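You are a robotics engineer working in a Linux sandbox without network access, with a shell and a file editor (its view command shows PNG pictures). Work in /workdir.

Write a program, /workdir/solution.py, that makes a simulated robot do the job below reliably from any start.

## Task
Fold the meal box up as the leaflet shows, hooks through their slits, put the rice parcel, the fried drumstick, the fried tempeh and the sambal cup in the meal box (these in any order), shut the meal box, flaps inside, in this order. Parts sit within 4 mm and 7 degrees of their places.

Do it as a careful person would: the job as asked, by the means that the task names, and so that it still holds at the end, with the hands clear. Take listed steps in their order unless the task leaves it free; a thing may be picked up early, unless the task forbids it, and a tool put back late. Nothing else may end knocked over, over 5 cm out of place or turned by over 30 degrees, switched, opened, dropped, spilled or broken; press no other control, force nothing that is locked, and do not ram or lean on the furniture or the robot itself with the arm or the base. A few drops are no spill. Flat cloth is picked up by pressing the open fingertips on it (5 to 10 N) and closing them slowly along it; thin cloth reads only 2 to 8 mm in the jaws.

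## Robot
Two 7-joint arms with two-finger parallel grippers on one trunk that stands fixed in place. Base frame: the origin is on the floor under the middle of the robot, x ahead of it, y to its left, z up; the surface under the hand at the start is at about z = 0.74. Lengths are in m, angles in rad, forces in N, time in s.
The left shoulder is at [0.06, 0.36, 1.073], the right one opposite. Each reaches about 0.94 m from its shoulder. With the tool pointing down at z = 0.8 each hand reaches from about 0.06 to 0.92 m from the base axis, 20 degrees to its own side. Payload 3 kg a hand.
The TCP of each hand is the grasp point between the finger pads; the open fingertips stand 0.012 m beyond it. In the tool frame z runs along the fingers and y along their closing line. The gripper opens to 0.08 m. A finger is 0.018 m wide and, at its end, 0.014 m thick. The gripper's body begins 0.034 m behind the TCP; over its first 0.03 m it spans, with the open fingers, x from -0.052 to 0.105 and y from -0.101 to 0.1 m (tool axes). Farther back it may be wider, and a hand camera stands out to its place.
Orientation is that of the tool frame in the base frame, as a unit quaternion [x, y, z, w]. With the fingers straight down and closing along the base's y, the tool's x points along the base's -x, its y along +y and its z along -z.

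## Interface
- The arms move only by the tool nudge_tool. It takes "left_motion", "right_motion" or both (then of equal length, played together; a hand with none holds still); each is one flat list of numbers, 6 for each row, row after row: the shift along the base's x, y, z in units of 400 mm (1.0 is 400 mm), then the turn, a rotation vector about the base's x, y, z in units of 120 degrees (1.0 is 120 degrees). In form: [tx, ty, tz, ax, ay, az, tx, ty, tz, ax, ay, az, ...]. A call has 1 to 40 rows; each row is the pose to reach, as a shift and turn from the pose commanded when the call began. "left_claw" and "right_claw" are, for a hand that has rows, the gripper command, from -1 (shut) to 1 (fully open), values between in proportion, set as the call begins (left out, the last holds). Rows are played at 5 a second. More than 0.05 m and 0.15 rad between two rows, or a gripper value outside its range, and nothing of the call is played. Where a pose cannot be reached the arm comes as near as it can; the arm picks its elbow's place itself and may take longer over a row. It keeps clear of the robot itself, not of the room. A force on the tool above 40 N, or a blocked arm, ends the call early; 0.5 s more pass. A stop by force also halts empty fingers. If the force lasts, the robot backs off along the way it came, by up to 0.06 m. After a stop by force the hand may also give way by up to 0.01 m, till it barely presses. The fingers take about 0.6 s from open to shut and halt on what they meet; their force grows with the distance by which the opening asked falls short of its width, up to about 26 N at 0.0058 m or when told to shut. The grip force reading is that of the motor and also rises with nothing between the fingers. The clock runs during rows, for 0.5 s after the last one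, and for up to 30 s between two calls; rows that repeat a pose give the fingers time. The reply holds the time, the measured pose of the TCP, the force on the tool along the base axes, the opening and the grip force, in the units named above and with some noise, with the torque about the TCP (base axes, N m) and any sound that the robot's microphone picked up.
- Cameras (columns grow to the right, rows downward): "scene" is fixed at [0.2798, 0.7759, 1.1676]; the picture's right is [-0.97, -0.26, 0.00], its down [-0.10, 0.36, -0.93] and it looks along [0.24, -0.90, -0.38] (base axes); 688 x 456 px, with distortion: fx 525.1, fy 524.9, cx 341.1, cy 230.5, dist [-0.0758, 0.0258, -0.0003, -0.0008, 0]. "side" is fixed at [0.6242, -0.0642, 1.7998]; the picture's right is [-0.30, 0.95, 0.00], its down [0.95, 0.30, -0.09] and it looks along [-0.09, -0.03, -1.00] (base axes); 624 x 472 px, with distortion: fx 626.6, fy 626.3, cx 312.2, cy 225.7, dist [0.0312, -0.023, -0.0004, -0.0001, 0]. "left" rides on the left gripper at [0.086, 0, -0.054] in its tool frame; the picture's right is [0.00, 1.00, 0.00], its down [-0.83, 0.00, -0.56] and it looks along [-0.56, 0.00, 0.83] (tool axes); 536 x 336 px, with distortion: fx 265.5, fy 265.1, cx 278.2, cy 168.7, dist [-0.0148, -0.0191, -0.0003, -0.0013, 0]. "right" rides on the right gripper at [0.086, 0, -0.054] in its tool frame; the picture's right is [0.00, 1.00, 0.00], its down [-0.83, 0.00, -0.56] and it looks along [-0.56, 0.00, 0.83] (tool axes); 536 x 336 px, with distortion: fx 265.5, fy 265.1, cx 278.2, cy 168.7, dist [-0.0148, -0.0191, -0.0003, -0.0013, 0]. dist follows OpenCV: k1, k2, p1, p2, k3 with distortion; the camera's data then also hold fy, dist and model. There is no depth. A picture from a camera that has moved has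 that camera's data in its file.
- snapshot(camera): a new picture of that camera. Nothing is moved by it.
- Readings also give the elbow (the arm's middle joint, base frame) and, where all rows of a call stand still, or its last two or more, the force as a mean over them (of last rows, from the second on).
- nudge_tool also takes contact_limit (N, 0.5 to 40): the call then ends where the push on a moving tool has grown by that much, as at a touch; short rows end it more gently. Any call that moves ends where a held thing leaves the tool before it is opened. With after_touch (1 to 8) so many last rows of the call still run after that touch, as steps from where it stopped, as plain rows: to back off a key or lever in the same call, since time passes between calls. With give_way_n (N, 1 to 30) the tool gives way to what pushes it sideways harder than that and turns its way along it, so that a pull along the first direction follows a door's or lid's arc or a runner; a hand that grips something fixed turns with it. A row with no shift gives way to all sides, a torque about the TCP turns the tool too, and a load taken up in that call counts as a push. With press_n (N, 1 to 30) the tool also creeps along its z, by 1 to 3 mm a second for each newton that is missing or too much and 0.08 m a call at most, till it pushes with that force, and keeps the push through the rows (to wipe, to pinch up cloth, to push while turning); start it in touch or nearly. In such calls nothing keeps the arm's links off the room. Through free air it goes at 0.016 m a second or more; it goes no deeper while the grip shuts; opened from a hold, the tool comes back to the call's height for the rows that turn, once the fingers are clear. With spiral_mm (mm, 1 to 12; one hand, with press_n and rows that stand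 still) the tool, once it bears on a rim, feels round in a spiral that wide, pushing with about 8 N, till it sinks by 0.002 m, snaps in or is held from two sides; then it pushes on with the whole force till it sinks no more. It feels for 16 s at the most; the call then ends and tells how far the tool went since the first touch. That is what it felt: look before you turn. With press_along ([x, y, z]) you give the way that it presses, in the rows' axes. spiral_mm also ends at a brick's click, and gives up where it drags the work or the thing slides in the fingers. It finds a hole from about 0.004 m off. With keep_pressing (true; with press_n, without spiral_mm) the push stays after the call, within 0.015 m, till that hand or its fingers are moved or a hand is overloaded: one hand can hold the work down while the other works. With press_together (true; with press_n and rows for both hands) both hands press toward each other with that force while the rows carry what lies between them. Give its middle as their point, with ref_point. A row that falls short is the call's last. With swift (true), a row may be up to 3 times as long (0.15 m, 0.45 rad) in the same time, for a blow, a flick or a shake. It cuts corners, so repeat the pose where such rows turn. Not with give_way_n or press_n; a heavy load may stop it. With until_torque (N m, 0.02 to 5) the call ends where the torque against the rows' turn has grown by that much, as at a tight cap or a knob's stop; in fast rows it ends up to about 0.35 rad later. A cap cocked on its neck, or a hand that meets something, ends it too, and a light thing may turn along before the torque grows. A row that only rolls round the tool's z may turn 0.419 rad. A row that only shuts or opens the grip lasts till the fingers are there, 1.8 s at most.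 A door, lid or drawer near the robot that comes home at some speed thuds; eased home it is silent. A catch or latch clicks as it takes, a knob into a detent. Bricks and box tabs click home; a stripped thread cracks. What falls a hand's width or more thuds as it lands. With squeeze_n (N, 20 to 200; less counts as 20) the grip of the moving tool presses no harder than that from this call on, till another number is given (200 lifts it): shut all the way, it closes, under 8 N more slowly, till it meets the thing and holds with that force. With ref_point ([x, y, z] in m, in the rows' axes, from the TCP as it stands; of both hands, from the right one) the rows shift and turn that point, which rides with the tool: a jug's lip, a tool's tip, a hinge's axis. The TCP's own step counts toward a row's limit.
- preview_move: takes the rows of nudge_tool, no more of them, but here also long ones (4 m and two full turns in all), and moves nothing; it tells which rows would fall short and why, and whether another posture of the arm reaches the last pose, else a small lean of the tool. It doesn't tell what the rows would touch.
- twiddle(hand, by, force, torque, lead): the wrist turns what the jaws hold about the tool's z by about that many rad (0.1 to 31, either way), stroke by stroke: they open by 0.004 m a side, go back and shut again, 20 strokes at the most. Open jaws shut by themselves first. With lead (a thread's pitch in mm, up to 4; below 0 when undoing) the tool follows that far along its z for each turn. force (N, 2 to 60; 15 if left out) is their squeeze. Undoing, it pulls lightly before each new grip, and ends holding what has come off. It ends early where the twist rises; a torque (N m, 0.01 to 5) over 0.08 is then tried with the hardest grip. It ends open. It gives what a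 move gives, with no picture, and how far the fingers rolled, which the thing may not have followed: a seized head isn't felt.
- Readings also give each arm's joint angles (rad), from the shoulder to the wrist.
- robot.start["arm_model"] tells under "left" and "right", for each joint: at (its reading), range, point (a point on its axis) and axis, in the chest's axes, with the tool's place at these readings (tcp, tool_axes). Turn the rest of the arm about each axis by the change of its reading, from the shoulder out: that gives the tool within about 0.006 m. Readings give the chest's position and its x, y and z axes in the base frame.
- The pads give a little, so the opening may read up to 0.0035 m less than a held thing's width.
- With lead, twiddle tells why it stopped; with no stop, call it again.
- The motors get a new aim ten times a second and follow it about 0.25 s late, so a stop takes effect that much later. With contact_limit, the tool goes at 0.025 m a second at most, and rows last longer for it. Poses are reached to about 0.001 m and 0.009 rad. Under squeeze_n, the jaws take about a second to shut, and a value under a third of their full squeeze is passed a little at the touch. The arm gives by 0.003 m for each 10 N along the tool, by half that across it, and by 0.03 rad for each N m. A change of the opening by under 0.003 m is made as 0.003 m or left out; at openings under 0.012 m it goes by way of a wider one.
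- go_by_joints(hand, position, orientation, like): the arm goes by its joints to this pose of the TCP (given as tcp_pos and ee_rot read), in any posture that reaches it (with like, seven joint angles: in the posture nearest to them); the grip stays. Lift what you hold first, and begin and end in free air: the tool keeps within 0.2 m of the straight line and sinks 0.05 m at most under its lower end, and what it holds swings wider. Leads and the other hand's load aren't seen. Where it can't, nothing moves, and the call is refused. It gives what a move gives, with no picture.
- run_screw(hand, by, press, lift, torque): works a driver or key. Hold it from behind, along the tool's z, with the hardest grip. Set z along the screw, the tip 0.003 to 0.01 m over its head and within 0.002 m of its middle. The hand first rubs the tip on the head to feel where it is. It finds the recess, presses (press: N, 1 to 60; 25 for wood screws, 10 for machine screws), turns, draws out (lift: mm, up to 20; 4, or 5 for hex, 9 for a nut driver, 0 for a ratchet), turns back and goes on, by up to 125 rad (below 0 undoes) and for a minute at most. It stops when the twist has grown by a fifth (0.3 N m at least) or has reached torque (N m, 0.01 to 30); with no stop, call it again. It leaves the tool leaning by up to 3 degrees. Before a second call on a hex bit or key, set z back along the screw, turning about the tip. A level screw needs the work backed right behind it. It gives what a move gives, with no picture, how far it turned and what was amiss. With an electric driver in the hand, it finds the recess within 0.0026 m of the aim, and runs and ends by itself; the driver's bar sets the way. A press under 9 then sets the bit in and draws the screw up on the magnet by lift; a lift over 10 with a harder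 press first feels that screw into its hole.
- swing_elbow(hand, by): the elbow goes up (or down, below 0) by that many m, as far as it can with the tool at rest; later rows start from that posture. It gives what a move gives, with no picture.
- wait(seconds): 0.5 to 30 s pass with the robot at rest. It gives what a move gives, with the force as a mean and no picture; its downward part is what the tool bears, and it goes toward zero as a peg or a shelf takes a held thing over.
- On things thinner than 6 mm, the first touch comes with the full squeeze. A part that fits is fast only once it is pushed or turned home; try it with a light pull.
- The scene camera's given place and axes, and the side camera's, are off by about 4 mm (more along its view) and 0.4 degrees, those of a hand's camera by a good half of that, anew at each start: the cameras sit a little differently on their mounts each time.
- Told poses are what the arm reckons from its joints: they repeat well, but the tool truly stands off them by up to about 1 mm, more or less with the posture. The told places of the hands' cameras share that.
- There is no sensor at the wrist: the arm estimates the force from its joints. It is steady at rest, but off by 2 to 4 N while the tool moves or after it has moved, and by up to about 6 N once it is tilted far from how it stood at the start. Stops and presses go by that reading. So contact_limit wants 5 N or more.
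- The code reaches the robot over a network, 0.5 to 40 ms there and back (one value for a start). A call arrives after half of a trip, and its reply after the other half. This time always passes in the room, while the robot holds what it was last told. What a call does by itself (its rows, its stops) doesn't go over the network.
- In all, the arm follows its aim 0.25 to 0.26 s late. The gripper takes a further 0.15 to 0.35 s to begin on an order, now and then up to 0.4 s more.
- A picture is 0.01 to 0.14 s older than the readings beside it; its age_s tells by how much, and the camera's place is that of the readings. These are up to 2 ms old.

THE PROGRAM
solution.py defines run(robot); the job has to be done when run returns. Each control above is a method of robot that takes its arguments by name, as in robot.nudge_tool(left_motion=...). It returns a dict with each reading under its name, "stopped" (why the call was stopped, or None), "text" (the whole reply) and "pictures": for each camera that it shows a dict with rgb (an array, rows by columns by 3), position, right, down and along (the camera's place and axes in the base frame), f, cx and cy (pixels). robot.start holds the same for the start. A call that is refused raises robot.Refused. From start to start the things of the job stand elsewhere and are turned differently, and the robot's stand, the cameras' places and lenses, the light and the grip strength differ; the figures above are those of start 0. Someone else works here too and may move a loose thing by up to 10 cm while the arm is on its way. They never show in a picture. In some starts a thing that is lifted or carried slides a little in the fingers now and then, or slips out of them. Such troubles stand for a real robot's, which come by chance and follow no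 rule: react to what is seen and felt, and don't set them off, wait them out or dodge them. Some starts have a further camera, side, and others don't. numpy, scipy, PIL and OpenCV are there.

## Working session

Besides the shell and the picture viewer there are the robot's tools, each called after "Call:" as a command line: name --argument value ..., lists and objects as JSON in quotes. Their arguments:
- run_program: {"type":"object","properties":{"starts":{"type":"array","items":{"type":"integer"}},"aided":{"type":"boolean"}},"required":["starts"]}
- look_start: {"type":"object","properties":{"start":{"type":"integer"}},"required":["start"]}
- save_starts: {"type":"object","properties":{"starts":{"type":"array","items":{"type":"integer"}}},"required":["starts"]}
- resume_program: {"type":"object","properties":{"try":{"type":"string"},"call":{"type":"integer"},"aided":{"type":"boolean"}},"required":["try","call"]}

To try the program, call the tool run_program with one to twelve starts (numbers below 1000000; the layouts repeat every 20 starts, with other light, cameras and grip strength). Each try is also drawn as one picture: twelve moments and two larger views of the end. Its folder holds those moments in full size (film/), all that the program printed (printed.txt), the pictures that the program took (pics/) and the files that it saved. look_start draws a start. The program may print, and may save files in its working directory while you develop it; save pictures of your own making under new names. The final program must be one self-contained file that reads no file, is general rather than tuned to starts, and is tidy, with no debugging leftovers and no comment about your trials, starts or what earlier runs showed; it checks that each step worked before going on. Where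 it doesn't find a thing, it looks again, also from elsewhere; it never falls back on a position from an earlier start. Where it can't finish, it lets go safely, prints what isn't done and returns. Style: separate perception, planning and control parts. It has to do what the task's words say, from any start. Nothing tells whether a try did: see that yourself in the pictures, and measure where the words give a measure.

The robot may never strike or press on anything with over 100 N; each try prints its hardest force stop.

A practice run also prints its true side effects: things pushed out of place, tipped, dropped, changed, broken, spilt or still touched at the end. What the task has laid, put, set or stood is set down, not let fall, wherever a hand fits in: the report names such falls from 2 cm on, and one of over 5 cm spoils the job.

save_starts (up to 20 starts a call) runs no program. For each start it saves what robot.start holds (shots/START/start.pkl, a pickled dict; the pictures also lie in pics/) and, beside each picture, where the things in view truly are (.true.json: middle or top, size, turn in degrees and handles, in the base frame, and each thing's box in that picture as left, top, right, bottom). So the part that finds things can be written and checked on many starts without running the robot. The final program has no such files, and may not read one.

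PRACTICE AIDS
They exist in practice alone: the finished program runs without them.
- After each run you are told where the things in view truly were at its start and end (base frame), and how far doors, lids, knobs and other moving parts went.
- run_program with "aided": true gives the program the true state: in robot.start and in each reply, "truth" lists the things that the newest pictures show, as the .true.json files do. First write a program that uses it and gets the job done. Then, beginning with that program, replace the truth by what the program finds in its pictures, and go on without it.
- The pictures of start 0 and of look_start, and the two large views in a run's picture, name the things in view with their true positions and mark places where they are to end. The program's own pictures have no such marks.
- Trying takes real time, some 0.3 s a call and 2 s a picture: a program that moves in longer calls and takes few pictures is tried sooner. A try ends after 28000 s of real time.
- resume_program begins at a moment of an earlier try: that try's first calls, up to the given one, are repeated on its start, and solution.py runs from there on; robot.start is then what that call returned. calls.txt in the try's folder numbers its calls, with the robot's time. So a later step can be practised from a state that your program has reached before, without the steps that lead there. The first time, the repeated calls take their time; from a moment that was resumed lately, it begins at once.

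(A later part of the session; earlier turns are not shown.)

Call:
run_program --starts '[304,305,306,307,308,309,310,311,314,315,317,319]'

```text
start 304: the program ran to its end; ended at 926 s after 548 calls; force stops 0; side effects: none; picture: runs/084_start304/film.png
truly, at the start (base frame, m): meal box middle [0.52, 0.014, 0.741], turned -58.0 degrees; rice parcel middle [0.53, -0.273, 0.76], turned -97.0 degrees; meal box inside top [0.52, 0.014, 0.741], turned -58.0 degrees; fried drumstick middle [0.525, 0.301, 0.759], turned -111.0 degrees; fried tempeh middle [0.437, 0.327, 0.753], turned -125.0 degrees; sambal cup middle [0.435, -0.268, 0.757], turned -93.0 degrees; meal box front right hook middle [0.528, -0.141, 0.741], turned to 0.0 degrees (shut 90.0, open 0.0); meal box right wall middle [0.583, -0.085, 0.741], turned to 0.0 degrees (shut 90.0, open 0.0); yellow tray middle [0.496, 0.3, 0.746], turned -119.0 degrees; meal box left lid wing middle [0.615, 0.187, 0.741], turned to 0.0 degrees (shut 90.0, open 0.0); meal box front right corner tab middle [0.506, -0.124, 0.741], turned to 0.0 degrees (shut 90.0, open 0.0); meal box back right hook middle [0.657, -0.059, 0.741], turned to 0.0 degrees (shut 90.0, open 0.0); meal box back left hook middle [0.512, 0.169, 0.741], turned to 0.0 degrees (shut 90.0, open 0.0); meal box back left corner tab middle [0.534, 0.152, 0.741], turned to 0.0 degrees (shut 90.0, open 0.0); meal box back right corner tab middle [0.651, -0.032, 0.741], turned to 0.0 degrees (shut 90.0, open 0.0); pink tray middle [0.49, -0.271, 0.746], turned -93.0 degrees
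truly, at the end (base frame, m): meal box middle [0.452, 0.004, 0.741], turned -90.0 degrees; rice parcel middle [0.467, -0.047, 0.757], turned -88.0 degrees; meal box inside top [0.452, 0.004, 0.741], turned -90.0 degrees; fried drumstick middle [0.457, 0.056, 0.756], turned 73.0 degrees; fried tempeh middle [0.481, 0.002, 0.75], turned 178.0 degrees; sambal cup middle [0.425, -0.004, 0.754], turned -129.0 degrees; meal box right lid wing middle [0.455, -0.081, 0.789], turned to 93.4 degrees (shut 90.0, open 0.0); meal box left lid wing middle [0.455, 0.089, 0.789], turned to 92.9 degrees (shut 90.0, open 0.0); meal box right wall middle [0.452, -0.085, 0.77], turned to 89.9 degrees (shut 90.0, open 0.0); meal box left wall middle [0.453, 0.092, 0.77], turned to 89.6 degrees (shut 90.0, open 0.0); meal box back right corner tab middle [0.492, -0.087, 0.768], turned to 89.6 degrees (shut 90.0, open 0.0); meal box front right corner tab middle [0.412, -0.086, 0.768], turned to 89.5 degrees (shut 90.0, open 0.0); meal box back left corner tab middle [0.493, 0.094, 0.768], turned to 89.7 degrees (shut 90.0, open 0.0); meal box front left corner tab middle [0.413, 0.094, 0.768], turned to 89.6 degrees (shut 90.0, open 0.0); meal box back right hook middle [0.471, -0.082, 0.76], turned to 89.8 degrees (shut 90.0, open 0.0); meal box front right hook middle [0.433, -0.082, 0.76], turned to 89.9 degrees (shut 90.0, open 0.0)
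truly, parts that move: meal box front right hook turns from 90 (shut) to 0 (open) degrees: 0 at the start, -0.2 to 172 on the way, 89.9 at the end; meal box right wall turns from 90 (shut) to 0 (open) degrees: 0 at the start, 0 to 167.9 on the way, 89.9 at the end; meal box left lid wing turns from 90 (shut) to 0 (open) degrees: 0 at the start, -0.1 to 172 on the way, 92.9 at the end; meal box front right corner tab turns from 90 (shut) to 0 (open) degrees: 0 at the start, -0.2 to 90.6 on the way, 89.5 at the end; meal box back right hook turns from 90 (shut) to 0 (open) degrees: 0 at the start, -0.2 to 172 on the way, 89.8 at the end; meal box back left hook turns from 90 (shut) to 0 (open) degrees: 0 at the start, -0.1 to 172 on the way, 89.9 at the end; meal box back left corner tab turns from 90 (shut) to 0 (open) degrees: 0 at the start, -0.2 to 125.3 on the way, 89.7 at the end; meal box back right corner tab turns from 90 (shut) to 0 (open) degrees: 0 at the start, -0.2 to 121.7 on the way, 89.6 at the end
The meal box is folded, filled and shut.

start 305: the program ran to its end; ended at 848 s after 508 calls; force stops 0; side effects: none; picture: runs/084_start305/film.png
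truly, at the start (base frame, m): meal box middle [0.614, 0.057, 0.741], turned -21.0 degrees; rice parcel middle [0.572, -0.389, 0.76], turned -172.0 degrees; meal box inside top [0.614, 0.057, 0.741], turned -21.0 degrees; fried drumstick middle [0.666, 0.429, 0.759], turned -94.0 degrees; fried tempeh middle [0.574, 0.428, 0.753], turned -108.0 degrees; sambal cup middle [0.552, -0.296, 0.757], turned -168.0 degrees; meal box front wall middle [0.583, -0.024, 0.741], turned to -0.0 degrees (shut 90.0, open 0.0); meal box front right corner tab middle [0.686, -0.061, 0.741], turned to 0.0 degrees (shut 90.0, open 0.0); meal box back left hook middle [0.515, 0.177, 0.741], turned to 0.0 degrees (shut 90.0, open 0.0); pink tray middle [0.563, -0.35, 0.746], turned -168.0 degrees; meal box left lid wing middle [0.587, 0.253, 0.741], turned to 0.0 degrees (shut 90.0, open 0.0); meal box front right hook middle [0.713, -0.062, 0.741], turned to 0.0 degrees (shut 90.0, open 0.0); meal box back left corner tab middle [0.543, 0.176, 0.741], turned to 0.0 degrees (shut 90.0, open 0.0); meal box front left corner tab middle [0.482, 0.017, 0.741], turned to 0.0 degrees (shut 90.0, open 0.0); meal box front left hook middle [0.461, 0.034, 0.741], turned to 0.0 degrees (shut 90.0, open 0.0); meal box left wall middle [0.505, 0.099, 0.741], turned to 0.0 degrees (shut 90.0, open 0.0)
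truly, at the end (base frame, m): meal box middle [0.559, 0.0, 0.741], turned -89.0 degrees; rice parcel middle [0.574, -0.051, 0.757], turned 83.0 degrees; meal box inside top [0.559, 0.0, 0.741], turned -89.0 degrees; fried drumstick middle [0.563, 0.05, 0.756], turned 74.0 degrees; fried tempeh middle [0.581, -0.003, 0.75], turned 180.0 degrees; meal box left lid wing middle [0.561, 0.085, 0.787], turned to 93.1 degrees (shut 90.0, open 0.0); meal box right lid wing middle [0.564, -0.085, 0.787], turned to 93.1 degrees (shut 90.0, open 0.0); meal box left wall middle [0.558, 0.088, 0.77], turned to 90.4 degrees (shut 90.0, open 0.0); meal box right wall middle [0.561, -0.089, 0.77], turned to 89.6 degrees (shut 90.0, open 0.0); meal box back left corner tab middle [0.598, 0.091, 0.768], turned to 89.6 degrees (shut 90.0, open 0.0); meal box back right corner tab middle [0.601, -0.09, 0.768], turned to 89.7 degrees (shut 90.0, open 0.0); meal box front left corner tab middle [0.518, 0.089, 0.768], turned to 89.7 degrees (shut 90.0, open 0.0); meal box front right corner tab middle [0.521, -0.091, 0.768], turned to 89.6 degrees (shut 90.0, open 0.0); meal box back left hook middle [0.576, 0.086, 0.76], turned to 90.1 degrees (shut 90.0, open 0.0); meal box back right hook middle [0.58, -0.085, 0.76], turned to 90.2 degrees (shut 90.0, open 0.0); meal box front left hook middle [0.539, 0.085, 0.759], turned to 89.7 degrees (shut 90.0, open 0.0)
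truly, parts that move: meal box front wall turns from 90 (shut) to 0 (open) degrees: -0 at the start, -0.1 to 90.5 on the way, 89.3 at the end; meal box front right corner tab turns from 90 (shut) to 0 (open) degrees: 0 at the start, -0.2 to 90.7 on the way, 89.6 at the end; meal box back left hook turns from 90 (shut) to 0 (open) degrees: 0 at the start, -0.1 to 172 on the way, 90.1 at the end; meal box left lid wing turns from 90 (shut) to 0 (open) degrees: 0 at the start, -0.9 to 172 on the way, 93.1 at the end; meal box front right hook turns from 90 (shut) to 0 (open) degrees: 0 at the start, -0.1 to 172 on the way, 89.7 at the end; meal box back left corner tab turns from 90 (shut) to 0 (open) degrees: 0 at the start, -0.1 to 123.5 on the way, 89.6 at the end; meal box front left corner tab turns from 90 (shut) to 0 (open) degrees: 0 at the start, -0.2 to 90.6 on the way, 89.7 at the end; meal box front left hook turns from 90 (shut) to 0 (open) degrees: 0 at the start, -0.2 to 172 on the way, 89.7 at the end
The meal box is folded, filled and shut.

start 306: the program ran to its end; ended at 1040 s after 630 calls; force stops 1, the hardest at 40 N; side effects: none; picture: runs/084_start306/film.png
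truly, at the start (base frame, m): meal box middle [0.503, -0.11, 0.741], turned -127.0 degrees; rice parcel middle [0.648, -0.543, 0.76], turned -67.0 degrees; meal box inside top [0.503, -0.11, 0.741], turned -127.0 degrees; fried drumstick middle [0.545, 0.187, 0.759], turned -76.0 degrees; fried tempeh middle [0.459, 0.158, 0.753], turned -90.0 degrees; sambal cup middle [0.563, -0.586, 0.757], turned -63.0 degrees; meal box right lid wing middle [0.583, -0.29, 0.741], turned to 0.0 degrees (shut 90.0, open 0.0); pink tray middle [0.612, -0.561, 0.746], turned -63.0 degrees; meal box back right hook middle [0.482, -0.263, 0.741], turned to 0.0 degrees (shut 90.0, open 0.0); meal box back right corner tab middle [0.505, -0.248, 0.741], turned to 0.0 degrees (shut 90.0, open 0.0); meal box front left hook middle [0.523, 0.044, 0.741], turned to 0.0 degrees (shut 90.0, open 0.0); meal box front left corner tab middle [0.5, 0.029, 0.741], turned to 0.0 degrees (shut 90.0, open 0.0); meal box left wall middle [0.573, -0.016, 0.741], turned to 0.0 degrees (shut 90.0, open 0.0); meal box front wall middle [0.434, -0.057, 0.741], turned to -0.0 degrees (shut 90.0, open 0.0); meal box tuck flap middle [0.697, -0.257, 0.741], turned to 0.0 degrees (shut 90.0, open 0.0); meal box lid middle [0.641, -0.214, 0.741], turned to -0.0 degrees (shut 90.0, open 0.0)
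truly, at the end (base frame, m): meal box middle [0.459, -0.099, 0.741], turned -88.0 degrees; rice parcel middle [0.477, -0.147, 0.757], turned -86.0 degrees; meal box inside top [0.459, -0.099, 0.741], turned -88.0 degrees; fried drumstick middle [0.462, -0.049, 0.756], turned 72.0 degrees; fried tempeh middle [0.484, -0.099, 0.75], turned 2.0 degrees; sambal cup middle [0.428, -0.107, 0.754], turned 49.0 degrees; meal box left lid wing middle [0.458, -0.013, 0.789], turned to 92.7 degrees (shut 90.0, open 0.0); meal box right lid wing middle [0.463, -0.184, 0.789], turned to 93.0 degrees (shut 90.0, open 0.0); meal box left wall middle [0.456, -0.01, 0.77], turned to 89.6 degrees (shut 90.0, open 0.0); meal box right wall middle [0.461, -0.187, 0.77], turned to 89.6 degrees (shut 90.0, open 0.0); meal box back left corner tab middle [0.496, -0.007, 0.768], turned to 89.7 degrees (shut 90.0, open 0.0); meal box back right corner tab middle [0.501, -0.188, 0.768], turned to 89.8 degrees (shut 90.0, open 0.0); meal box front left corner tab middle [0.417, -0.01, 0.768], turned to 89.6 degrees (shut 90.0, open 0.0); meal box front right corner tab middle [0.421, -0.19, 0.768], turned to 89.6 degrees (shut 90.0, open 0.0); meal box back left hook middle [0.475, -0.013, 0.759], turned to 90.1 degrees (shut 90.0, open 0.0); meal box front left hook middle [0.438, -0.014, 0.759], turned to 90.1 degrees (shut 90.0, open 0.0)
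truly, parts that move: meal box right lid wing turns from 90 (shut) to 0 (open) degrees: 0 at the start, -0.2 to 172 on the way, 93 at the end; meal box back right hook turns from 90 (shut) to 0 (open) degrees: 0 at the start, -0.2 to 172 on the way, 89.6 at the end; meal box back right corner tab turns from 90 (shut) to 0 (open) degrees: 0 at the start, -0.1 to 124.5 on the way, 89.8 at the end; meal box front left hook turns from 90 (shut) to 0 (open) degrees: 0 at the start, -0.2 to 172 on the way, 90.1 at the end; meal box front left corner tab turns from 90 (shut) to 0 (open) degrees: 0 at the start, -0.2 to 90.6 on the way, 89.6 at the end; meal box left wall turns from 90 (shut) to 0 (open) degrees: 0 at the start, 0 to 167.7 on the way, 89.6 at the end; meal box front wall turns from 90 (shut) to 0 (open) degrees: -0 at the start, -0 to 90.5 on the way, 89.5 at the end; meal box tuck flap turns from 90 (shut) to 0 (open) degrees: 0 at the start, -0.4 to 104.2 on the way, 88.2 at the end
Setback in trying to fold the back right hook: a move was stopped in row 7 (right hand): the force on the tool passed its limit at 40 N (the readings are from after the stop); the commanded pose is now the measured one
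Setback in carrying the sambal cup: a move was stopped in row 7 (right hand): the held thing left the tool; the commanded pose is now the measured one
The meal box is folded, filled and shut.

start 307: the program ran to its end; ended at 870 s after 521 calls; force stops 0; side effects: none; picture: runs/084_start307/film.png
truly, at the start (base frame, m): meal box middle [0.521, 0.113, 0.741], turned -158.0 degrees; rice parcel middle [0.526, -0.342, 0.76], turned 109.0 degrees; meal box inside top [0.521, 0.113, 0.741], turned -158.0 degrees; fried drumstick middle [0.644, 0.393, 0.759], turned 84.0 degrees; fried tempeh middle [0.735, 0.391, 0.753], turned 70.0 degrees; sambal cup middle [0.614, -0.305, 0.757], turned 113.0 degrees; meal box front left corner tab middle [0.59, 0.233, 0.741], turned to 0.0 degrees (shut 90.0, open 0.0); meal box front left hook middle [0.618, 0.234, 0.741], turned to 0.0 degrees (shut 90.0, open 0.0); meal box front wall middle [0.488, 0.194, 0.741], turned to -0.0 degrees (shut 90.0, open 0.0); yellow tray middle [0.671, 0.402, 0.746], turned 76.0 degrees; meal box left wall middle [0.629, 0.157, 0.741], turned to 0.0 degrees (shut 90.0, open 0.0); meal box front right corner tab middle [0.388, 0.152, 0.741], turned to 0.0 degrees (shut 90.0, open 0.0); pink tray middle [0.563, -0.326, 0.746], turned 113.0 degrees; meal box tuck flap middle [0.611, -0.113, 0.741], turned to 0.0 degrees (shut 90.0, open 0.0); meal box right lid wing middle [0.496, -0.083, 0.741], turned to 0.0 degrees (shut 90.0, open 0.0); meal box front right hook middle [0.367, 0.134, 0.741], turned to 0.0 degrees (shut 90.0, open 0.0)
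truly, at the end (base frame, m): meal box middle [0.47, 0.012, 0.741], turned -91.0 degrees; rice parcel middle [0.486, -0.035, 0.757], turned 83.0 degrees; meal box inside top [0.47, 0.012, 0.741], turned -91.0 degrees; fried drumstick middle [0.473, 0.063, 0.756], turned 77.0 degrees; fried tempeh middle [0.499, 0.013, 0.75], turned -1.0 degrees; sambal cup middle [0.443, 0.007, 0.754], turned 98.0 degrees; meal box right lid wing middle [0.47, -0.073, 0.789], turned to 92.7 degrees (shut 90.0, open 0.0); meal box left lid wing middle [0.474, 0.097, 0.789], turned to 92.8 degrees (shut 90.0, open 0.0); meal box right wall middle [0.468, -0.076, 0.77], turned to 89.8 degrees (shut 90.0, open 0.0); meal box left wall middle [0.472, 0.1, 0.77], turned to 89.6 degrees (shut 90.0, open 0.0); meal box back right corner tab middle [0.508, -0.079, 0.768], turned to 89.7 degrees (shut 90.0, open 0.0); meal box back left corner tab middle [0.512, 0.101, 0.768], turned to 89.7 degrees (shut 90.0, open 0.0); meal box front right corner tab middle [0.428, -0.078, 0.768], turned to 89.6 degrees (shut 90.0, open 0.0); meal box front left corner tab middle [0.432, 0.103, 0.768], turned to 89.6 degrees (shut 90.0, open 0.0); meal box front right hook middle [0.45, -0.073, 0.76], turned to 89.5 degrees (shut 90.0, open 0.0); meal box back right hook middle [0.487, -0.074, 0.759], turned to 89.7 degrees (shut 90.0, open 0.0)
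truly, parts that move: meal box front left corner tab turns from 90 (shut) to 0 (open) degrees: 0 at the start, -0.2 to 90.7 on the way, 89.6 at the end; meal box front left hook turns from 90 (shut) to 0 (open) degrees: 0 at the start, -0.1 to 172 on the way, 90.1 at the end; meal box front wall turns from 90 (shut) to 0 (open) degrees: -0 at the start, -0 to 89.5 on the way, 88.6 at the end; meal box left wall turns from 90 (shut) to 0 (open) degrees: 0 at the start, 0 to 169.1 on the way, 89.6 at the end; meal box front right corner tab turns from 90 (shut) to 0 (open) degrees: 0 at the start, -0.2 to 90.6 on the way, 89.6 at the end; meal box tuck flap turns from 90 (shut) to 0 (open) degrees: 0 at the start, -2.2 to 108.7 on the way, 86 at the end; meal box right lid wing turns from 90 (shut) to 0 (open) degrees: 0 at the start, -0.1 to 172 on the way, 92.7 at the end; meal box front right hook turns from 90 (shut) to 0 (open) degrees: 0 at the start, -0.1 to 172 on the way, 89.5 at the end
The meal box is folded, filled and shut.

start 308: the program ran to its end; ended at 857 s after 507 calls; force stops 0; side effects: none; picture: runs/084_start308/film.png
truly, at the start (base frame, m): meal box middle [0.623, 0.013, 0.741], turned -169.0 degrees; rice parcel middle [0.602, -0.333, 0.76], turned 23.0 degrees; meal box inside top [0.623, 0.013, 0.741], turned -169.0 degrees; fried drumstick middle [0.676, 0.365, 0.759], turned 45.0 degrees; fried tempeh middle [0.746, 0.306, 0.753], turned 31.0 degrees; sambal cup middle [0.645, -0.418, 0.757], turned 27.0 degrees; meal box right lid wing middle [0.563, -0.176, 0.741], turned to 0.0 degrees (shut 90.0, open 0.0); meal box back right hook middle [0.505, -0.089, 0.741], turned to 0.0 degrees (shut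 90.0, open 0.0); meal box back right corner tab middle [0.533, -0.093, 0.741], turned to 0.0 degrees (shut 90.0, open 0.0); meal box lid middle [0.657, -0.157, 0.741], turned to -0.0 degrees (shut 90.0, open 0.0); meal box tuck flap middle [0.671, -0.226, 0.741], turned to 0.0 degrees (shut 90.0, open 0.0); pink tray middle [0.62, -0.369, 0.746], turned 27.0 degrees; meal box right wall middle [0.508, -0.011, 0.741], turned to 0.0 degrees (shut 90.0, open 0.0); meal box back wall middle [0.64, -0.073, 0.741], turned to -0.0 degrees (shut 90.0, open 0.0); meal box left lid wing middle [0.751, -0.138, 0.741], turned to 0.0 degrees (shut 90.0, open 0.0); meal box front right hook middle [0.475, 0.061, 0.741], turned to 0.0 degrees (shut 90.0, open 0.0)
truly, at the end (base frame, m): meal box middle [0.553, -0.007, 0.741], turned -90.0 degrees; rice parcel middle [0.573, -0.057, 0.757], turned 84.0 degrees; meal box inside top [0.553, -0.007, 0.741], turned -90.0 degrees; fried drumstick middle [0.555, 0.046, 0.756], turned 79.0 degrees; fried tempeh middle [0.582, -0.009, 0.75], turned 0.0 degrees; sambal cup middle [0.523, -0.015, 0.754], turned 12.0 degrees; meal box left lid wing middle [0.555, 0.079, 0.788], turned to 93.0 degrees (shut 90.0, open 0.0); meal box right lid wing middle [0.556, -0.092, 0.788], turned to 93.0 degrees (shut 90.0, open 0.0); meal box left wall middle [0.552, 0.082, 0.77], turned to 90.0 degrees (shut 90.0, open 0.0); meal box right wall middle [0.554, -0.095, 0.77], turned to 89.6 degrees (shut 90.0, open 0.0); meal box back left corner tab middle [0.592, 0.084, 0.768], turned to 89.7 degrees (shut 90.0, open 0.0); meal box back right corner tab middle [0.594, -0.097, 0.768], turned to 89.7 degrees (shut 90.0, open 0.0); meal box front left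 corner tab middle [0.512, 0.083, 0.768], turned to 89.6 degrees (shut 90.0, open 0.0); meal box front right corner tab middle [0.514, -0.097, 0.768], turned to 89.5 degrees (shut 90.0, open 0.0); meal box back left hook middle [0.571, 0.079, 0.76], turned to 90.2 degrees (shut 90.0, open 0.0); meal box front left hook middle [0.534, 0.079, 0.759], turned to 89.9 degrees (shut 90.0, open 0.0)
truly, parts that move: meal box right lid wing turns from 90 (shut) to 0 (open) degrees: 0 at the start, -2 to 172 on the way, 93 at the end; meal box back right hook turns from 90 (shut) to 0 (open) degrees: 0 at the start, -0.3 to 172 on the way, 90.3 at the end; meal box back right corner tab turns from 90 (shut) to 0 (open) degrees: 0 at the start, -0.2 to 124.4 on the way, 89.7 at the end; meal box lid turns from 90 (shut) to 0 (open) degrees: -0 at the start, -2.8 to 92 on the way, 92 at the end; meal box tuck flap turns from 90 (shut) to 0 (open) degrees: 0 at the start, -0.7 to 113.8 on the way, 85.2 at the end; meal box right wall turns from 90 (shut) to 0 (open) degrees: 0 at the start, 0 to 167.6 on the way, 89.6 at the end; meal box back wall turns from 90 (shut) to 0 (open) degrees: -0 at the start, -0 to 90.5 on the way, 88.7 at the end; meal box left lid wing turns from 90 (shut) to 0 (open) degrees: 0 at the start, -0.1 to 172 on the way, 93 at the end
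The meal box is folded, filled and shut.

start 309: the program ran to its end; ended at 861 s after 526 calls; force stops 0; side effects: none; picture: runs/084_start309/film.png
truly, at the start (base frame, m): meal box middle [0.482, -0.117, 0.741], turned 46.0 degrees; rice parcel middle [0.585, -0.518, 0.76], turned -169.0 degrees; meal box inside top [0.482, -0.117, 0.741], turned 46.0 degrees; fried drumstick middle [0.442, 0.351, 0.759], turned 15.0 degrees; fried tempeh middle [0.473, 0.265, 0.753], turned 1.0 degrees; sambal cup middle [0.56, -0.427, 0.757], turned -165.0 degrees; pink tray middle [0.575, -0.48, 0.746], turned -165.0 degrees; meal box front left corner tab middle [0.467, -0.254, 0.741], turned to 0.0 degrees (shut 90.0, open 0.0); meal box front left hook middle [0.442, -0.267, 0.741], turned to 0.0 degrees (shut 90.0, open 0.0); meal box front wall middle [0.544, -0.177, 0.741], turned to -0.0 degrees (shut 90.0, open 0.0); leaflet middle [0.763, -0.118, 0.873], turned -86.0 degrees; meal box left wall middle [0.4, -0.201, 0.741], turned to 0.0 degrees (shut 90.0, open 0.0); meal box back right hook middle [0.522, 0.033, 0.741], turned to 0.0 degrees (shut 90.0, open 0.0); meal box front right corner tab middle [0.619, -0.099, 0.741], turned to 0.0 degrees (shut 90.0, open 0.0); meal box back right corner tab middle [0.497, 0.021, 0.741], turned to 0.0 degrees (shut 90.0, open 0.0); meal box right wall middle [0.564, -0.033, 0.741], turned to 0.0 degrees (shut 90.0, open 0.0)
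truly, at the end (base frame, m): meal box middle [0.456, 0.005, 0.741], turned -91.0 degrees; rice parcel middle [0.475, -0.044, 0.757], turned -91.0 degrees; meal box inside top [0.456, 0.005, 0.741], turned -91.0 degrees; fried drumstick middle [0.462, 0.057, 0.756], turned 80.0 degrees; fried tempeh middle [0.483, 0.004, 0.75], turned 0.0 degrees; sambal cup middle [0.427, -0.002, 0.754], turned -170.0 degrees; meal box left lid wing middle [0.46, 0.09, 0.789], turned to 93.1 degrees (shut 90.0, open 0.0); meal box right lid wing middle [0.456, -0.08, 0.789], turned to 92.5 degrees (shut 90.0, open 0.0); meal box left wall middle [0.458, 0.094, 0.77], turned to 89.6 degrees (shut 90.0, open 0.0); meal box right wall middle [0.454, -0.083, 0.77], turned to 89.7 degrees (shut 90.0, open 0.0); meal box back right corner tab middle [0.494, -0.086, 0.768], turned to 89.7 degrees (shut 90.0, open 0.0); meal box back left corner tab middle [0.498, 0.094, 0.768], turned to 89.7 degrees (shut 90.0, open 0.0); meal box front left corner tab middle [0.418, 0.096, 0.768], turned to 89.6 degrees (shut 90.0, open 0.0); meal box front right corner tab middle [0.414, -0.084, 0.768], turned to 89.6 degrees (shut 90.0, open 0.0); meal box back right hook middle [0.472, -0.081, 0.759], turned to 90.1 degrees (shut 90.0, open 0.0); meal box back left hook middle [0.476, 0.09, 0.759], turned to 90.9 degrees (shut 90.0, open 0.0)
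truly, parts that move: meal box front left corner tab turns from 90 (shut) to 0 (open) degrees: 0 at the start, -0.2 to 90.7 on the way, 89.6 at the end; meal box front left hook turns from 90 (shut) to 0 (open) degrees: 0 at the start, -0.1 to 172 on the way, 90.3 at the end; meal box front wall turns from 90 (shut) to 0 (open) degrees: -0 at the start, -0 to 90.5 on the way, 89.5 at the end; meal box left wall turns from 90 (shut) to 0 (open) degrees: 0 at the start, 0 to 168.9 on the way, 89.6 at the end; meal box back right hook turns from 90 (shut) to 0 (open) degrees: 0 at the start, -0.1 to 172 on the way, 90.1 at the end; meal box front right corner tab turns from 90 (shut) to 0 (open) degrees: 0 at the start, -0.2 to 90.6 on the way, 89.6 at the end; meal box back right corner tab turns from 90 (shut) to 0 (open) degrees: 0 at the start, -0.1 to 124.1 on the way, 89.7 at the end; meal box right wall turns from 90 (shut) to 0 (open) degrees: 0 at the start, 0 to 167.6 on the way, 89.7 at the end
The meal box is folded, filled and shut.

start 310: the program ran to its end; ended at 857 s after 502 calls; force stops 0; side effects: none; picture: runs/084_start310/film.png
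truly, at the start (base frame, m): meal box middle [0.686, -0.259, 0.741], turned 54.0 degrees; rice parcel middle [0.685, -0.539, 0.76], turned 24.0 degrees; meal box inside top [0.686, -0.259, 0.741], turned 54.0 degrees; fried drumstick middle [0.627, 0.257, 0.759], turned 18.0 degrees; fried tempeh middle [0.663, 0.172, 0.753], turned 4.0 degrees; sambal cup middle [0.73, -0.623, 0.757], turned 28.0 degrees; meal box back left hook middle [0.545, -0.324, 0.741], turned to 0.0 degrees (shut 90.0, open 0.0); meal box back left corner tab middle [0.553, -0.297, 0.741], turned to 0.0 degrees (shut 90.0, open 0.0); meal box left lid wing middle [0.49, -0.235, 0.741], turned to 0.0 degrees (shut 90.0, open 0.0); meal box left wall middle [0.617, -0.354, 0.741], turned to 0.0 degrees (shut 90.0, open 0.0); meal box front left hook middle [0.668, -0.413, 0.741], turned to 0.0 degrees (shut 90.0, open 0.0); meal box back wall middle [0.616, -0.208, 0.741], turned to -0.0 degrees (shut 90.0, open 0.0); meal box lid middle [0.546, -0.157, 0.741], turned to -0.0 degrees (shut 90.0, open 0.0); meal box front left corner tab middle [0.691, -0.398, 0.741], turned to 0.0 degrees (shut 90.0, open 0.0); meal box tuck flap middle [0.489, -0.116, 0.741], turned to 0.0 degrees (shut 90.0, open 0.0); meal box front wall middle [0.756, -0.31, 0.741], turned to -0.0 degrees (shut 90.0, open 0.0)
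truly, at the end (base frame, m): meal box middle [0.556, -0.074, 0.741], turned -89.0 degrees; rice parcel middle [0.567, -0.118, 0.757], turned 96.0 degrees; meal box inside top [0.556, -0.074, 0.741], turned -89.0 degrees; fried drumstick middle [0.562, -0.022, 0.756], turned 72.0 degrees; fried tempeh middle [0.576, -0.073, 0.75], turned 0.0 degrees; sambal cup middle [0.527, -0.078, 0.754], turned 15.0 degrees; meal box right lid wing middle [0.56, -0.159, 0.789], turned to 92.4 degrees (shut 90.0, open 0.0); meal box left lid wing middle [0.558, 0.012, 0.789], turned to 92.7 degrees (shut 90.0, open 0.0); meal box right wall middle [0.557, -0.162, 0.77], turned to 89.6 degrees (shut 90.0, open 0.0); meal box left wall middle [0.555, 0.015, 0.77], turned to 89.7 degrees (shut 90.0, open 0.0); meal box back left corner tab middle [0.595, 0.017, 0.768], turned to 89.6 degrees (shut 90.0, open 0.0); meal box back right corner tab middle [0.597, -0.163, 0.768], turned to 89.7 degrees (shut 90.0, open 0.0); meal box front right corner tab middle [0.518, -0.164, 0.768], turned to 89.6 degrees (shut 90.0, open 0.0); meal box front left corner tab middle [0.515, 0.016, 0.768], turned to 89.6 degrees (shut 90.0, open 0.0); meal box back right hook middle [0.576, -0.159, 0.76], turned to 90.4 degrees (shut 90.0, open 0.0); meal box back left hook middle [0.574, 0.012, 0.76], turned to 90.5 degrees (shut 90.0, open 0.0)
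truly, parts that move: meal box back left hook turns from 90 (shut) to 0 (open) degrees: 0 at the start, -0.3 to 172 on the way, 90.5 at the end; meal box back left corner tab turns from 90 (shut) to 0 (open) degrees: 0 at the start, -0.2 to 126.7 on the way, 89.6 at the end; meal box left lid wing turns from 90 (shut) to 0 (open) degrees: 0 at the start, -1.8 to 172 on the way, 92.7 at the end; meal box left wall turns from 90 (shut) to 0 (open) degrees: 0 at the start, 0 to 168.9 on the way, 89.7 at the end; meal box front left hook turns from 90 (shut) to 0 (open) degrees: 0 at the start, -0.2 to 172 on the way, 90.5 at the end; meal box back wall turns from 90 (shut) to 0 (open) degrees: -0 at the start, -0 to 90.5 on the way, 88.7 at the end; meal box lid turns from 90 (shut) to 0 (open) degrees: -0 at the start, -2.6 to 90.8 on the way, 90.8 at the end; meal box front left corner tab turns from 90 (shut) to 0 (open) degrees: 0 at the start, -0.2 to 90.7 on the way, 89.6 at the end
The meal box is folded, filled and shut.

start 311: the program ran to its end; ended at 894 s after 540 calls; force stops 1, the hardest at 40 N; side effects: none; picture: runs/084_start311/film.png
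truly, at the start (base frame, m): meal box middle [0.545, -0.189, 0.741], turned -41.0 degrees; rice parcel middle [0.455, -0.44, 0.76], turned 71.0 degrees; meal box inside top [0.545, -0.189, 0.741], turned -41.0 degrees; fried drumstick middle [0.539, 0.202, 0.759], turned -50.0 degrees; fried tempeh middle [0.473, 0.138, 0.753], turned -64.0 degrees; sambal cup middle [0.547, -0.464, 0.757], turned 75.0 degrees; meal box front wall middle [0.488, -0.254, 0.741], turned to -0.0 degrees (shut 90.0, open 0.0); meal box front right corner tab middle [0.57, -0.325, 0.741], turned to 0.0 degrees (shut 90.0, open 0.0); pink tray middle [0.494, -0.45, 0.746], turned 75.0 degrees; meal box front left corner tab middle [0.407, -0.181, 0.741], turned to 0.0 degrees (shut 90.0, open 0.0); meal box front right hook middle [0.596, -0.335, 0.741], turned to 0.0 degrees (shut 90.0, open 0.0); meal box front left hook middle [0.393, -0.157, 0.741], turned to 0.0 degrees (shut 90.0, open 0.0); meal box right wall middle [0.633, -0.266, 0.741], turned to 0.0 degrees (shut 90.0, open 0.0); meal box left wall middle [0.457, -0.111, 0.741], turned to 0.0 degrees (shut 90.0, open 0.0); meal box back left hook middle [0.494, -0.042, 0.741], turned to 0.0 degrees (shut 90.0, open 0.0); meal box back left corner tab middle [0.52, -0.053, 0.741], turned to 0.0 degrees (shut 90.0, open 0.0)
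truly, at the end (base frame, m): meal box middle [0.464, -0.133, 0.741], turned -89.0 degrees; rice parcel middle [0.486, -0.182, 0.757], turned 86.0 degrees; meal box inside top [0.464, -0.133, 0.741], turned -89.0 degrees; fried drumstick middle [0.468, -0.082, 0.756], turned 75.0 degrees; fried tempeh middle [0.492, -0.132, 0.75], turned 2.0 degrees; sambal cup middle [0.437, -0.144, 0.754], turned 72.0 degrees; meal box left lid wing middle [0.464, -0.047, 0.789], turned to 92.9 degrees (shut 90.0, open 0.0); meal box right lid wing middle [0.469, -0.218, 0.789], turned to 92.7 degrees (shut 90.0, open 0.0); meal box left wall middle [0.462, -0.044, 0.77], turned to 89.6 degrees (shut 90.0, open 0.0); meal box right wall middle [0.467, -0.221, 0.77], turned to 89.6 degrees (shut 90.0, open 0.0); meal box back right corner tab middle [0.507, -0.222, 0.768], turned to 89.7 degrees (shut 90.0, open 0.0); meal box front left corner tab middle [0.422, -0.044, 0.768], turned to 89.7 degrees (shut 90.0, open 0.0); meal box back left corner tab middle [0.502, -0.041, 0.768], turned to 89.7 degrees (shut 90.0, open 0.0); meal box front right corner tab middle [0.427, -0.224, 0.768], turned to 89.6 degrees (shut 90.0, open 0.0); meal box back right hook middle [0.485, -0.218, 0.759], turned to 89.8 degrees (shut 90.0, open 0.0); meal box back left hook middle [0.481, -0.047, 0.759], turned to 89.9 degrees (shut 90.0, open 0.0)
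truly, parts that move: meal box front wall turns from 90 (shut) to 0 (open) degrees: -0 at the start, -0.1 to 90.5 on the way, 89.5 at the end; meal box front right corner tab turns from 90 (shut) to 0 (open) degrees: 0 at the start, -0.2 to 90.7 on the way, 89.6 at the end; meal box front left corner tab turns from 90 (shut) to 0 (open) degrees: 0 at the start, -0.2 to 90.6 on the way, 89.7 at the end; meal box front right hook turns from 90 (shut) to 0 (open) degrees: 0 at the start, -0.1 to 172 on the way, 90.3 at the end; meal box front left hook turns from 90 (shut) to 0 (open) degrees: 0 at the start, -0.1 to 172 on the way, 89.4 at the end; meal box right wall turns from 90 (shut) to 0 (open) degrees: 0 at the start, 0 to 169.2 on the way, 89.6 at the end; meal box left wall turns from 90 (shut) to 0 (open) degrees: 0 at the start, 0 to 168.2 on the way, 89.6 at the end; meal box back left hook turns from 90 (shut) to 0 (open) degrees: 0 at the start, -0.3 to 172 on the way, 89.9 at the end
Setback in trying to slide the blank to the table's edge: a move was stopped in row 10 (right hand): the force on the tool passed its limit at 40 N (the readings are from after the stop); the commanded pose is now the measured one
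The meal box is folded, filled and shut.

start 314: the program ran to its end; ended at 881 s after 526 calls; force stops 0; side effects: none; picture: runs/084_start314/film.png
truly, at the start (base frame, m): meal box middle [0.523, -0.043, 0.741], turned -129.0 degrees; rice parcel middle [0.665, -0.368, 0.76], turned -56.0 degrees; meal box inside top [0.523, -0.043, 0.741], turned -129.0 degrees; fried drumstick middle [0.559, 0.288, 0.759], turned 57.0 degrees; fried tempeh middle [0.64, 0.245, 0.753], turned 43.0 degrees; sambal cup middle [0.59, -0.427, 0.757], turned -52.0 degrees; meal box front left hook middle [0.549, 0.11, 0.741], turned to 0.0 degrees (shut 90.0, open 0.0); meal box left wall middle [0.597, 0.048, 0.741], turned to 0.0 degrees (shut 90.0, open 0.0); meal box right lid wing middle [0.596, -0.227, 0.741], turned to 0.0 degrees (shut 90.0, open 0.0); meal box back right hook middle [0.496, -0.196, 0.741], turned to 0.0 degrees (shut 90.0, open 0.0); meal box back right corner tab middle [0.52, -0.181, 0.741], turned to 0.0 degrees (shut 90.0, open 0.0); meal box back left hook middle [0.667, 0.013, 0.741], turned to 0.0 degrees (shut 90.0, open 0.0); meal box front left corner tab middle [0.526, 0.095, 0.741], turned to 0.0 degrees (shut 90.0, open 0.0); yellow tray middle [0.587, 0.284, 0.746], turned 49.0 degrees; meal box back left corner tab middle [0.658, -0.013, 0.741], turned to 0.0 degrees (shut 90.0, open 0.0); pink tray middle [0.634, -0.393, 0.746], turned -52.0 degrees
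truly, at the end (base frame, m): meal box middle [0.507, -0.011, 0.741], turned -87.0 degrees; rice parcel middle [0.529, -0.062, 0.757], turned -91.0 degrees; meal box inside top [0.507, -0.011, 0.741], turned -87.0 degrees; fried drumstick middle [0.512, 0.039, 0.756], turned 73.0 degrees; fried tempeh middle [0.538, -0.01, 0.75], turned 2.0 degrees; sambal cup middle [0.482, -0.023, 0.754], turned -69.0 degrees; meal box right lid wing middle [0.514, -0.096, 0.789], turned to 92.2 degrees (shut 90.0, open 0.0); meal box left lid wing middle [0.503, 0.074, 0.789], turned to 93.4 degrees (shut 90.0, open 0.0); meal box right wall middle [0.512, -0.099, 0.77], turned to 89.6 degrees (shut 90.0, open 0.0); meal box left wall middle [0.502, 0.078, 0.77], turned to 89.6 degrees (shut 90.0, open 0.0); meal box back right corner tab middle [0.552, -0.099, 0.768], turned to 89.5 degrees (shut 90.0, open 0.0); meal box front left corner tab middle [0.462, 0.077, 0.768], turned to 89.7 degrees (shut 90.0, open 0.0); meal box back left corner tab middle [0.541, 0.082, 0.768], turned to 89.6 degrees (shut 90.0, open 0.0); meal box front right corner tab middle [0.473, -0.103, 0.768], turned to 89.6 degrees (shut 90.0, open 0.0); meal box back right hook middle [0.53, -0.095, 0.759], turned to 90.2 degrees (shut 90.0, open 0.0); meal box front right hook middle [0.494, -0.097, 0.759], turned to 90.2 degrees (shut 90.0, open 0.0)
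truly, parts that move: meal box front left hook turns from 90 (shut) to 0 (open) degrees: 0 at the start, -0.1 to 172 on the way, 90.1 at the end; meal box left wall turns from 90 (shut) to 0 (open) degrees: 0 at the start, 0 to 167.9 on the way, 89.6 at the end; meal box right lid wing turns from 90 (shut) to 0 (open) degrees: 0 at the start, -0.1 to 172 on the way, 92.2 at the end; meal box back right hook turns from 90 (shut) to 0 (open) degrees: 0 at the start, -0.2 to 172 on the way, 90.2 at the end; meal box back right corner tab turns from 90 (shut) to 0 (open) degrees: 0 at the start, -0.2 to 122.8 on the way, 89.5 at the end; meal box back left hook turns from 90 (shut) to 0 (open) degrees: 0 at the start, -0.1 to 172 on the way, 89.9 at the end; meal box front left corner tab turns from 90 (shut) to 0 (open) degrees: 0 at the start, -0.2 to 90.6 on the way, 89.7 at the end; meal box back left corner tab turns from 90 (shut) to 0 (open) degrees: 0 at the start, -0.2 to 124.3 on the way, 89.6 at the end
The meal box is folded, filled and shut.

start 315: the program ran to its end; ended at 888 s after 528 calls; force stops 0; side effects: none; picture: runs/084_start315/film.png
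truly, at the start (base frame, m): meal box middle [0.553, -0.203, 0.741], turned -106.0 degrees; rice parcel middle [0.658, -0.466, 0.76], turned 67.0 degrees; meal box inside top [0.553, -0.203, 0.741], turned -106.0 degrees; fried drumstick middle [0.722, 0.155, 0.759], turned -38.0 degrees; fried tempeh middle [0.671, 0.079, 0.753], turned -52.0 degrees; sambal cup middle [0.748, -0.497, 0.757], turned 71.0 degrees; meal box front right hook middle [0.442, -0.311, 0.741], turned to 0.0 degrees (shut 90.0, open 0.0); meal box front right corner tab middle [0.441, -0.283, 0.741], turned to 0.0 degrees (shut 90.0, open 0.0); meal box right wall middle [0.52, -0.316, 0.741], turned to 0.0 degrees (shut 90.0, open 0.0); meal box back right hook middle [0.588, -0.354, 0.741], turned to 0.0 degrees (shut 90.0, open 0.0); meal box front wall middle [0.47, -0.179, 0.741], turned to -0.0 degrees (shut 90.0, open 0.0); meal box back right corner tab middle [0.605, -0.332, 0.741], turned to 0.0 degrees (shut 90.0, open 0.0); meal box back wall middle [0.637, -0.228, 0.741], turned to -0.0 degrees (shut 90.0, open 0.0); meal box right lid wing middle [0.692, -0.344, 0.741], turned to 0.0 degrees (shut 90.0, open 0.0); meal box front left corner tab middle [0.502, -0.074, 0.741], turned to 0.0 degrees (shut 90.0, open 0.0); meal box left wall middle [0.587, -0.091, 0.741], turned to 0.0 degrees (shut 90.0, open 0.0)
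truly, at the end (base frame, m): meal box middle [0.557, -0.141, 0.741], turned -89.0 degrees; rice parcel middle [0.578, -0.19, 0.757], turned 86.0 degrees; meal box inside top [0.557, -0.141, 0.741], turned -89.0 degrees; fried drumstick middle [0.564, -0.091, 0.756], turned 73.0 degrees; fried tempeh middle [0.587, -0.142, 0.75], turned 1.0 degrees; sambal cup middle [0.53, -0.149, 0.754], turned 63.0 degrees; meal box right lid wing middle [0.561, -0.226, 0.788], turned to 92.2 degrees (shut 90.0, open 0.0); meal box left lid wing middle [0.557, -0.055, 0.788], turned to 92.2 degrees (shut 90.0, open 0.0); meal box right wall middle [0.559, -0.229, 0.77], turned to 89.6 degrees (shut 90.0, open 0.0); meal box left wall middle [0.555, -0.052, 0.77], turned to 89.7 degrees (shut 90.0, open 0.0); meal box back left corner tab middle [0.595, -0.05, 0.768], turned to 89.7 degrees (shut 90.0, open 0.0); meal box back right corner tab middle [0.599, -0.23, 0.768], turned to 89.7 degrees (shut 90.0, open 0.0); meal box front right corner tab middle [0.519, -0.232, 0.768], turned to 89.6 degrees (shut 90.0, open 0.0); meal box front left corner tab middle [0.516, -0.051, 0.768], turned to 89.7 degrees (shut 90.0, open 0.0); meal box back left hook middle [0.574, -0.055, 0.759], turned to 90.1 degrees (shut 90.0, open 0.0); meal box back right hook middle [0.577, -0.226, 0.759], turned to 89.4 degrees (shut 90.0, open 0.0)
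truly, parts that move: meal box front right hook turns from 90 (shut) to 0 (open) degrees: 0 at the start, -0.1 to 172 on the way, 89.1 at the end; meal box front right corner tab turns from 90 (shut) to 0 (open) degrees: 0 at the start, -0.1 to 90.6 on the way, 89.6 at the end; meal box right wall turns from 90 (shut) to 0 (open) degrees: 0 at the start, 0 to 168.1 on the way, 89.6 at the end; meal box back right hook turns from 90 (shut) to 0 (open) degrees: 0 at the start, -0.2 to 172 on the way, 89.4 at the end; meal box front wall turns from 90 (shut) to 0 (open) degrees: -0 at the start, -0 to 90.5 on the way, 89.6 at the end; meal box back right corner tab turns from 90 (shut) to 0 (open) degrees: 0 at the start, -0.1 to 125.8 on the way, 89.7 at the end; meal box back wall turns from 90 (shut) to 0 (open) degrees: -0 at the start, -0.2 to 90.5 on the way, 89 at the end; meal box right lid wing turns from 90 (shut) to 0 (open) degrees: 0 at the start, -3 to 172 on the way, 92.2 at the end
The meal box is folded, filled and shut.

start 317: the program ran to its end; ended at 922 s after 542 calls; force stops 1, the hardest at 42 N; side effects: none; picture: runs/084_start317/film.png
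truly, at the start (base frame, m): meal box middle [0.619, -0.055, 0.741], turned -1.0 degrees; rice parcel middle [0.709, -0.362, 0.76], turned -121.0 degrees; meal box inside top [0.619, -0.055, 0.741], turned -1.0 degrees; fried drumstick middle [0.664, 0.415, 0.759], turned -153.0 degrees; fried tempeh middle [0.617, 0.494, 0.753], turned -167.0 degrees; sambal cup middle [0.625, -0.319, 0.757], turned -117.0 degrees; meal box tuck flap middle [0.624, 0.189, 0.741], turned to 0.0 degrees (shut 90.0, open 0.0); meal box lid middle [0.623, 0.118, 0.741], turned to -0.0 degrees (shut 90.0, open 0.0); meal box left lid wing middle [0.527, 0.12, 0.741], turned to 0.0 degrees (shut 90.0, open 0.0); meal box front wall middle [0.618, -0.142, 0.741], turned to -0.0 degrees (shut 90.0, open 0.0); pink tray middle [0.674, -0.344, 0.746], turned -117.0 degrees; meal box front left corner tab middle [0.509, -0.138, 0.741], turned to 0.0 degrees (shut 90.0, open 0.0); meal box right lid wing middle [0.718, 0.116, 0.741], turned to 0.0 degrees (shut 90.0, open 0.0); meal box front left hook middle [0.483, -0.128, 0.741], turned to 0.0 degrees (shut 90.0, open 0.0); meal box front right corner tab middle [0.726, -0.142, 0.741], turned to 0.0 degrees (shut 90.0, open 0.0); yellow tray middle [0.642, 0.434, 0.746], turned -161.0 degrees
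truly, at the end (base frame, m): meal box middle [0.555, 0.011, 0.741], turned -90.0 degrees; rice parcel middle [0.573, -0.04, 0.757], turned -90.0 degrees; meal box inside top [0.555, 0.011, 0.741], turned -90.0 degrees; fried drumstick middle [0.55, 0.062, 0.756], turned 76.0 degrees; fried tempeh middle [0.582, 0.008, 0.75], turned 179.0 degrees; sambal cup middle [0.528, 0.001, 0.754], turned -137.0 degrees; meal box left lid wing middle [0.558, 0.096, 0.788], turned to 93.2 degrees (shut 90.0, open 0.0); meal box right lid wing middle [0.557, -0.074, 0.788], turned to 93.0 degrees (shut 90.0, open 0.0); meal box left wall middle [0.556, 0.099, 0.77], turned to 89.6 degrees (shut 90.0, open 0.0); meal box right wall middle [0.555, -0.078, 0.77], turned to 89.6 degrees (shut 90.0, open 0.0); meal box back right corner tab middle [0.595, -0.08, 0.768], turned to 89.6 degrees (shut 90.0, open 0.0); meal box back left corner tab middle [0.596, 0.101, 0.768], turned to 89.6 degrees (shut 90.0, open 0.0); meal box front left corner tab middle [0.516, 0.101, 0.768], turned to 89.6 degrees (shut 90.0, open 0.0); meal box front right corner tab middle [0.515, -0.079, 0.768], turned to 89.6 degrees (shut 90.0, open 0.0); meal box back left hook middle [0.574, 0.096, 0.76], turned to 84.1 degrees (shut 90.0, open 0.0); meal box back right hook middle [0.573, -0.075, 0.76], turned to 90.1 degrees (shut 90.0, open 0.0)
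truly, parts that move: meal box tuck flap turns from 90 (shut) to 0 (open) degrees: 0 at the start, -0.8 to 106.4 on the way, 85.3 at the end; meal box lid turns from 90 (shut) to 0 (open) degrees: -0 at the start, -2 to 91.4 on the way, 91.4 at the end; meal box left lid wing turns from 90 (shut) to 0 (open) degrees: 0 at the start, -2.6 to 172 on the way, 93.2 at the end; meal box front wall turns from 90 (shut) to 0 (open) degrees: -0 at the start, -0 to 90.5 on the way, 89.1 at the end; meal box front left corner tab turns from 90 (shut) to 0 (open) degrees: 0 at the start, -0.2 to 90.7 on the way, 89.6 at the end; meal box right lid wing turns from 90 (shut) to 0 (open) degrees: 0 at the start, -0.3 to 172 on the way, 93 at the end; meal box front left hook turns from 90 (shut) to 0 (open) degrees: 0 at the start, -0.1 to 172 on the way, 90.1 at the end; meal box front right corner tab turns from 90 (shut) to 0 (open) degrees: 0 at the start, -0.2 to 90.9 on the way, 89.6 at the end
Setback in trying to hook in the four corners: a move was stopped in row 23 (right hand): the force on the tool passed its limit at 42 N (the readings are from after the stop); the commanded pose is now the measured one
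The meal box is folded, filled and shut.

start 319: the program ran to its end; ended at 897 s after 529 calls; force stops 0; side effects: none; picture: runs/084_start319/film.png
truly, at the start (base frame, m): meal box middle [0.587, 0.01, 0.741], turned -104.0 degrees; rice parcel middle [0.615, -0.447, 0.76], turned -138.0 degrees; meal box inside top [0.587, 0.01, 0.741], turned -104.0 degrees; fried drumstick middle [0.546, 0.283, 0.759], turned 61.0 degrees; fried tempeh middle [0.63, 0.246, 0.753], turned 47.0 degrees; sambal cup middle [0.547, -0.381, 0.757], turned -134.0 degrees; meal box front left corner tab middle [0.53, 0.136, 0.741], turned to 0.0 degrees (shut 90.0, open 0.0); meal box front left hook middle [0.546, 0.16, 0.741], turned to 0.0 degrees (shut 90.0, open 0.0); meal box back right hook middle [0.628, -0.14, 0.741], turned to 0.0 degrees (shut 90.0, open 0.0); meal box left wall middle [0.615, 0.124, 0.741], turned to 0.0 degrees (shut 90.0, open 0.0); meal box front wall middle [0.503, 0.031, 0.741], turned to -0.0 degrees (shut 90.0, open 0.0); yellow tray middle [0.575, 0.281, 0.746], turned 53.0 degrees; pink tray middle [0.587, -0.419, 0.746], turned -134.0 degrees; meal box right wall middle [0.559, -0.104, 0.741], turned to 0.0 degrees (shut 90.0, open 0.0); meal box back right corner tab middle [0.643, -0.116, 0.741], turned to 0.0 degrees (shut 90.0, open 0.0); meal box front right hook middle [0.48, -0.103, 0.741], turned to 0.0 degrees (shut 90.0, open 0.0)
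truly, at the end (base frame, m): meal box middle [0.509, -0.023, 0.741], turned -89.0 degrees; rice parcel middle [0.527, -0.075, 0.757], turned -92.0 degrees; meal box inside top [0.509, -0.023, 0.741], turned -89.0 degrees; fried drumstick middle [0.512, 0.028, 0.756], turned 81.0 degrees; fried tempeh middle [0.536, -0.025, 0.75], turned 2.0 degrees; sambal cup middle [0.481, -0.034, 0.754], turned -149.0 degrees; meal box left lid wing middle [0.509, 0.063, 0.789], turned to 93.2 degrees (shut 90.0, open 0.0); meal box right lid wing middle [0.513, -0.108, 0.789], turned to 92.4 degrees (shut 90.0, open 0.0); meal box left wall middle [0.507, 0.066, 0.77], turned to 89.8 degrees (shut 90.0, open 0.0); meal box right wall middle [0.511, -0.111, 0.77], turned to 89.6 degrees (shut 90.0, open 0.0); meal box front left corner tab middle [0.467, 0.067, 0.768], turned to 89.6 degrees (shut 90.0, open 0.0); meal box back left corner tab middle [0.547, 0.069, 0.768], turned to 89.6 degrees (shut 90.0, open 0.0); meal box back right corner tab middle [0.551, -0.112, 0.768], turned to 89.6 degrees (shut 90.0, open 0.0); meal box front right corner tab middle [0.471, -0.114, 0.768], turned to 89.6 degrees (shut 90.0, open 0.0); meal box back left hook middle [0.526, 0.063, 0.759], turned to 90.0 degrees (shut 90.0, open 0.0); meal box front left hook middle [0.489, 0.062, 0.759], turned to 89.9 degrees (shut 90.0, open 0.0)
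truly, parts that move: meal box front left corner tab turns from 90 (shut) to 0 (open) degrees: 0 at the start, -0.2 to 90.6 on the way, 89.6 at the end; meal box front left hook turns from 90 (shut) to 0 (open) degrees: 0 at the start, -0.1 to 172 on the way, 89.9 at the end; meal box back right hook turns from 90 (shut) to 0 (open) degrees: 0 at the start, -0.2 to 172 on the way, 90.2 at the end; meal box left wall turns from 90 (shut) to 0 (open) degrees: 0 at the start, 0 to 167.8 on the way, 89.8 at the end; meal box front wall turns from 90 (shut) to 0 (open) degrees: -0 at the start, -0 to 90.5 on the way, 89.4 at the end; meal box right wall turns from 90 (shut) to 0 (open) degrees: 0 at the start, 0 to 168.9 on the way, 89.6 at the end; meal box back right corner tab turns from 90 (shut) to 0 (open) degrees: 0 at the start, -0.1 to 124.6 on the way, 89.6 at the end; meal box front right hook turns from 90 (shut) to 0 (open) degrees: 0 at the start, -0.1 to 172 on the way, 92.7 at the end
The meal box is folded, filled and shut.
```

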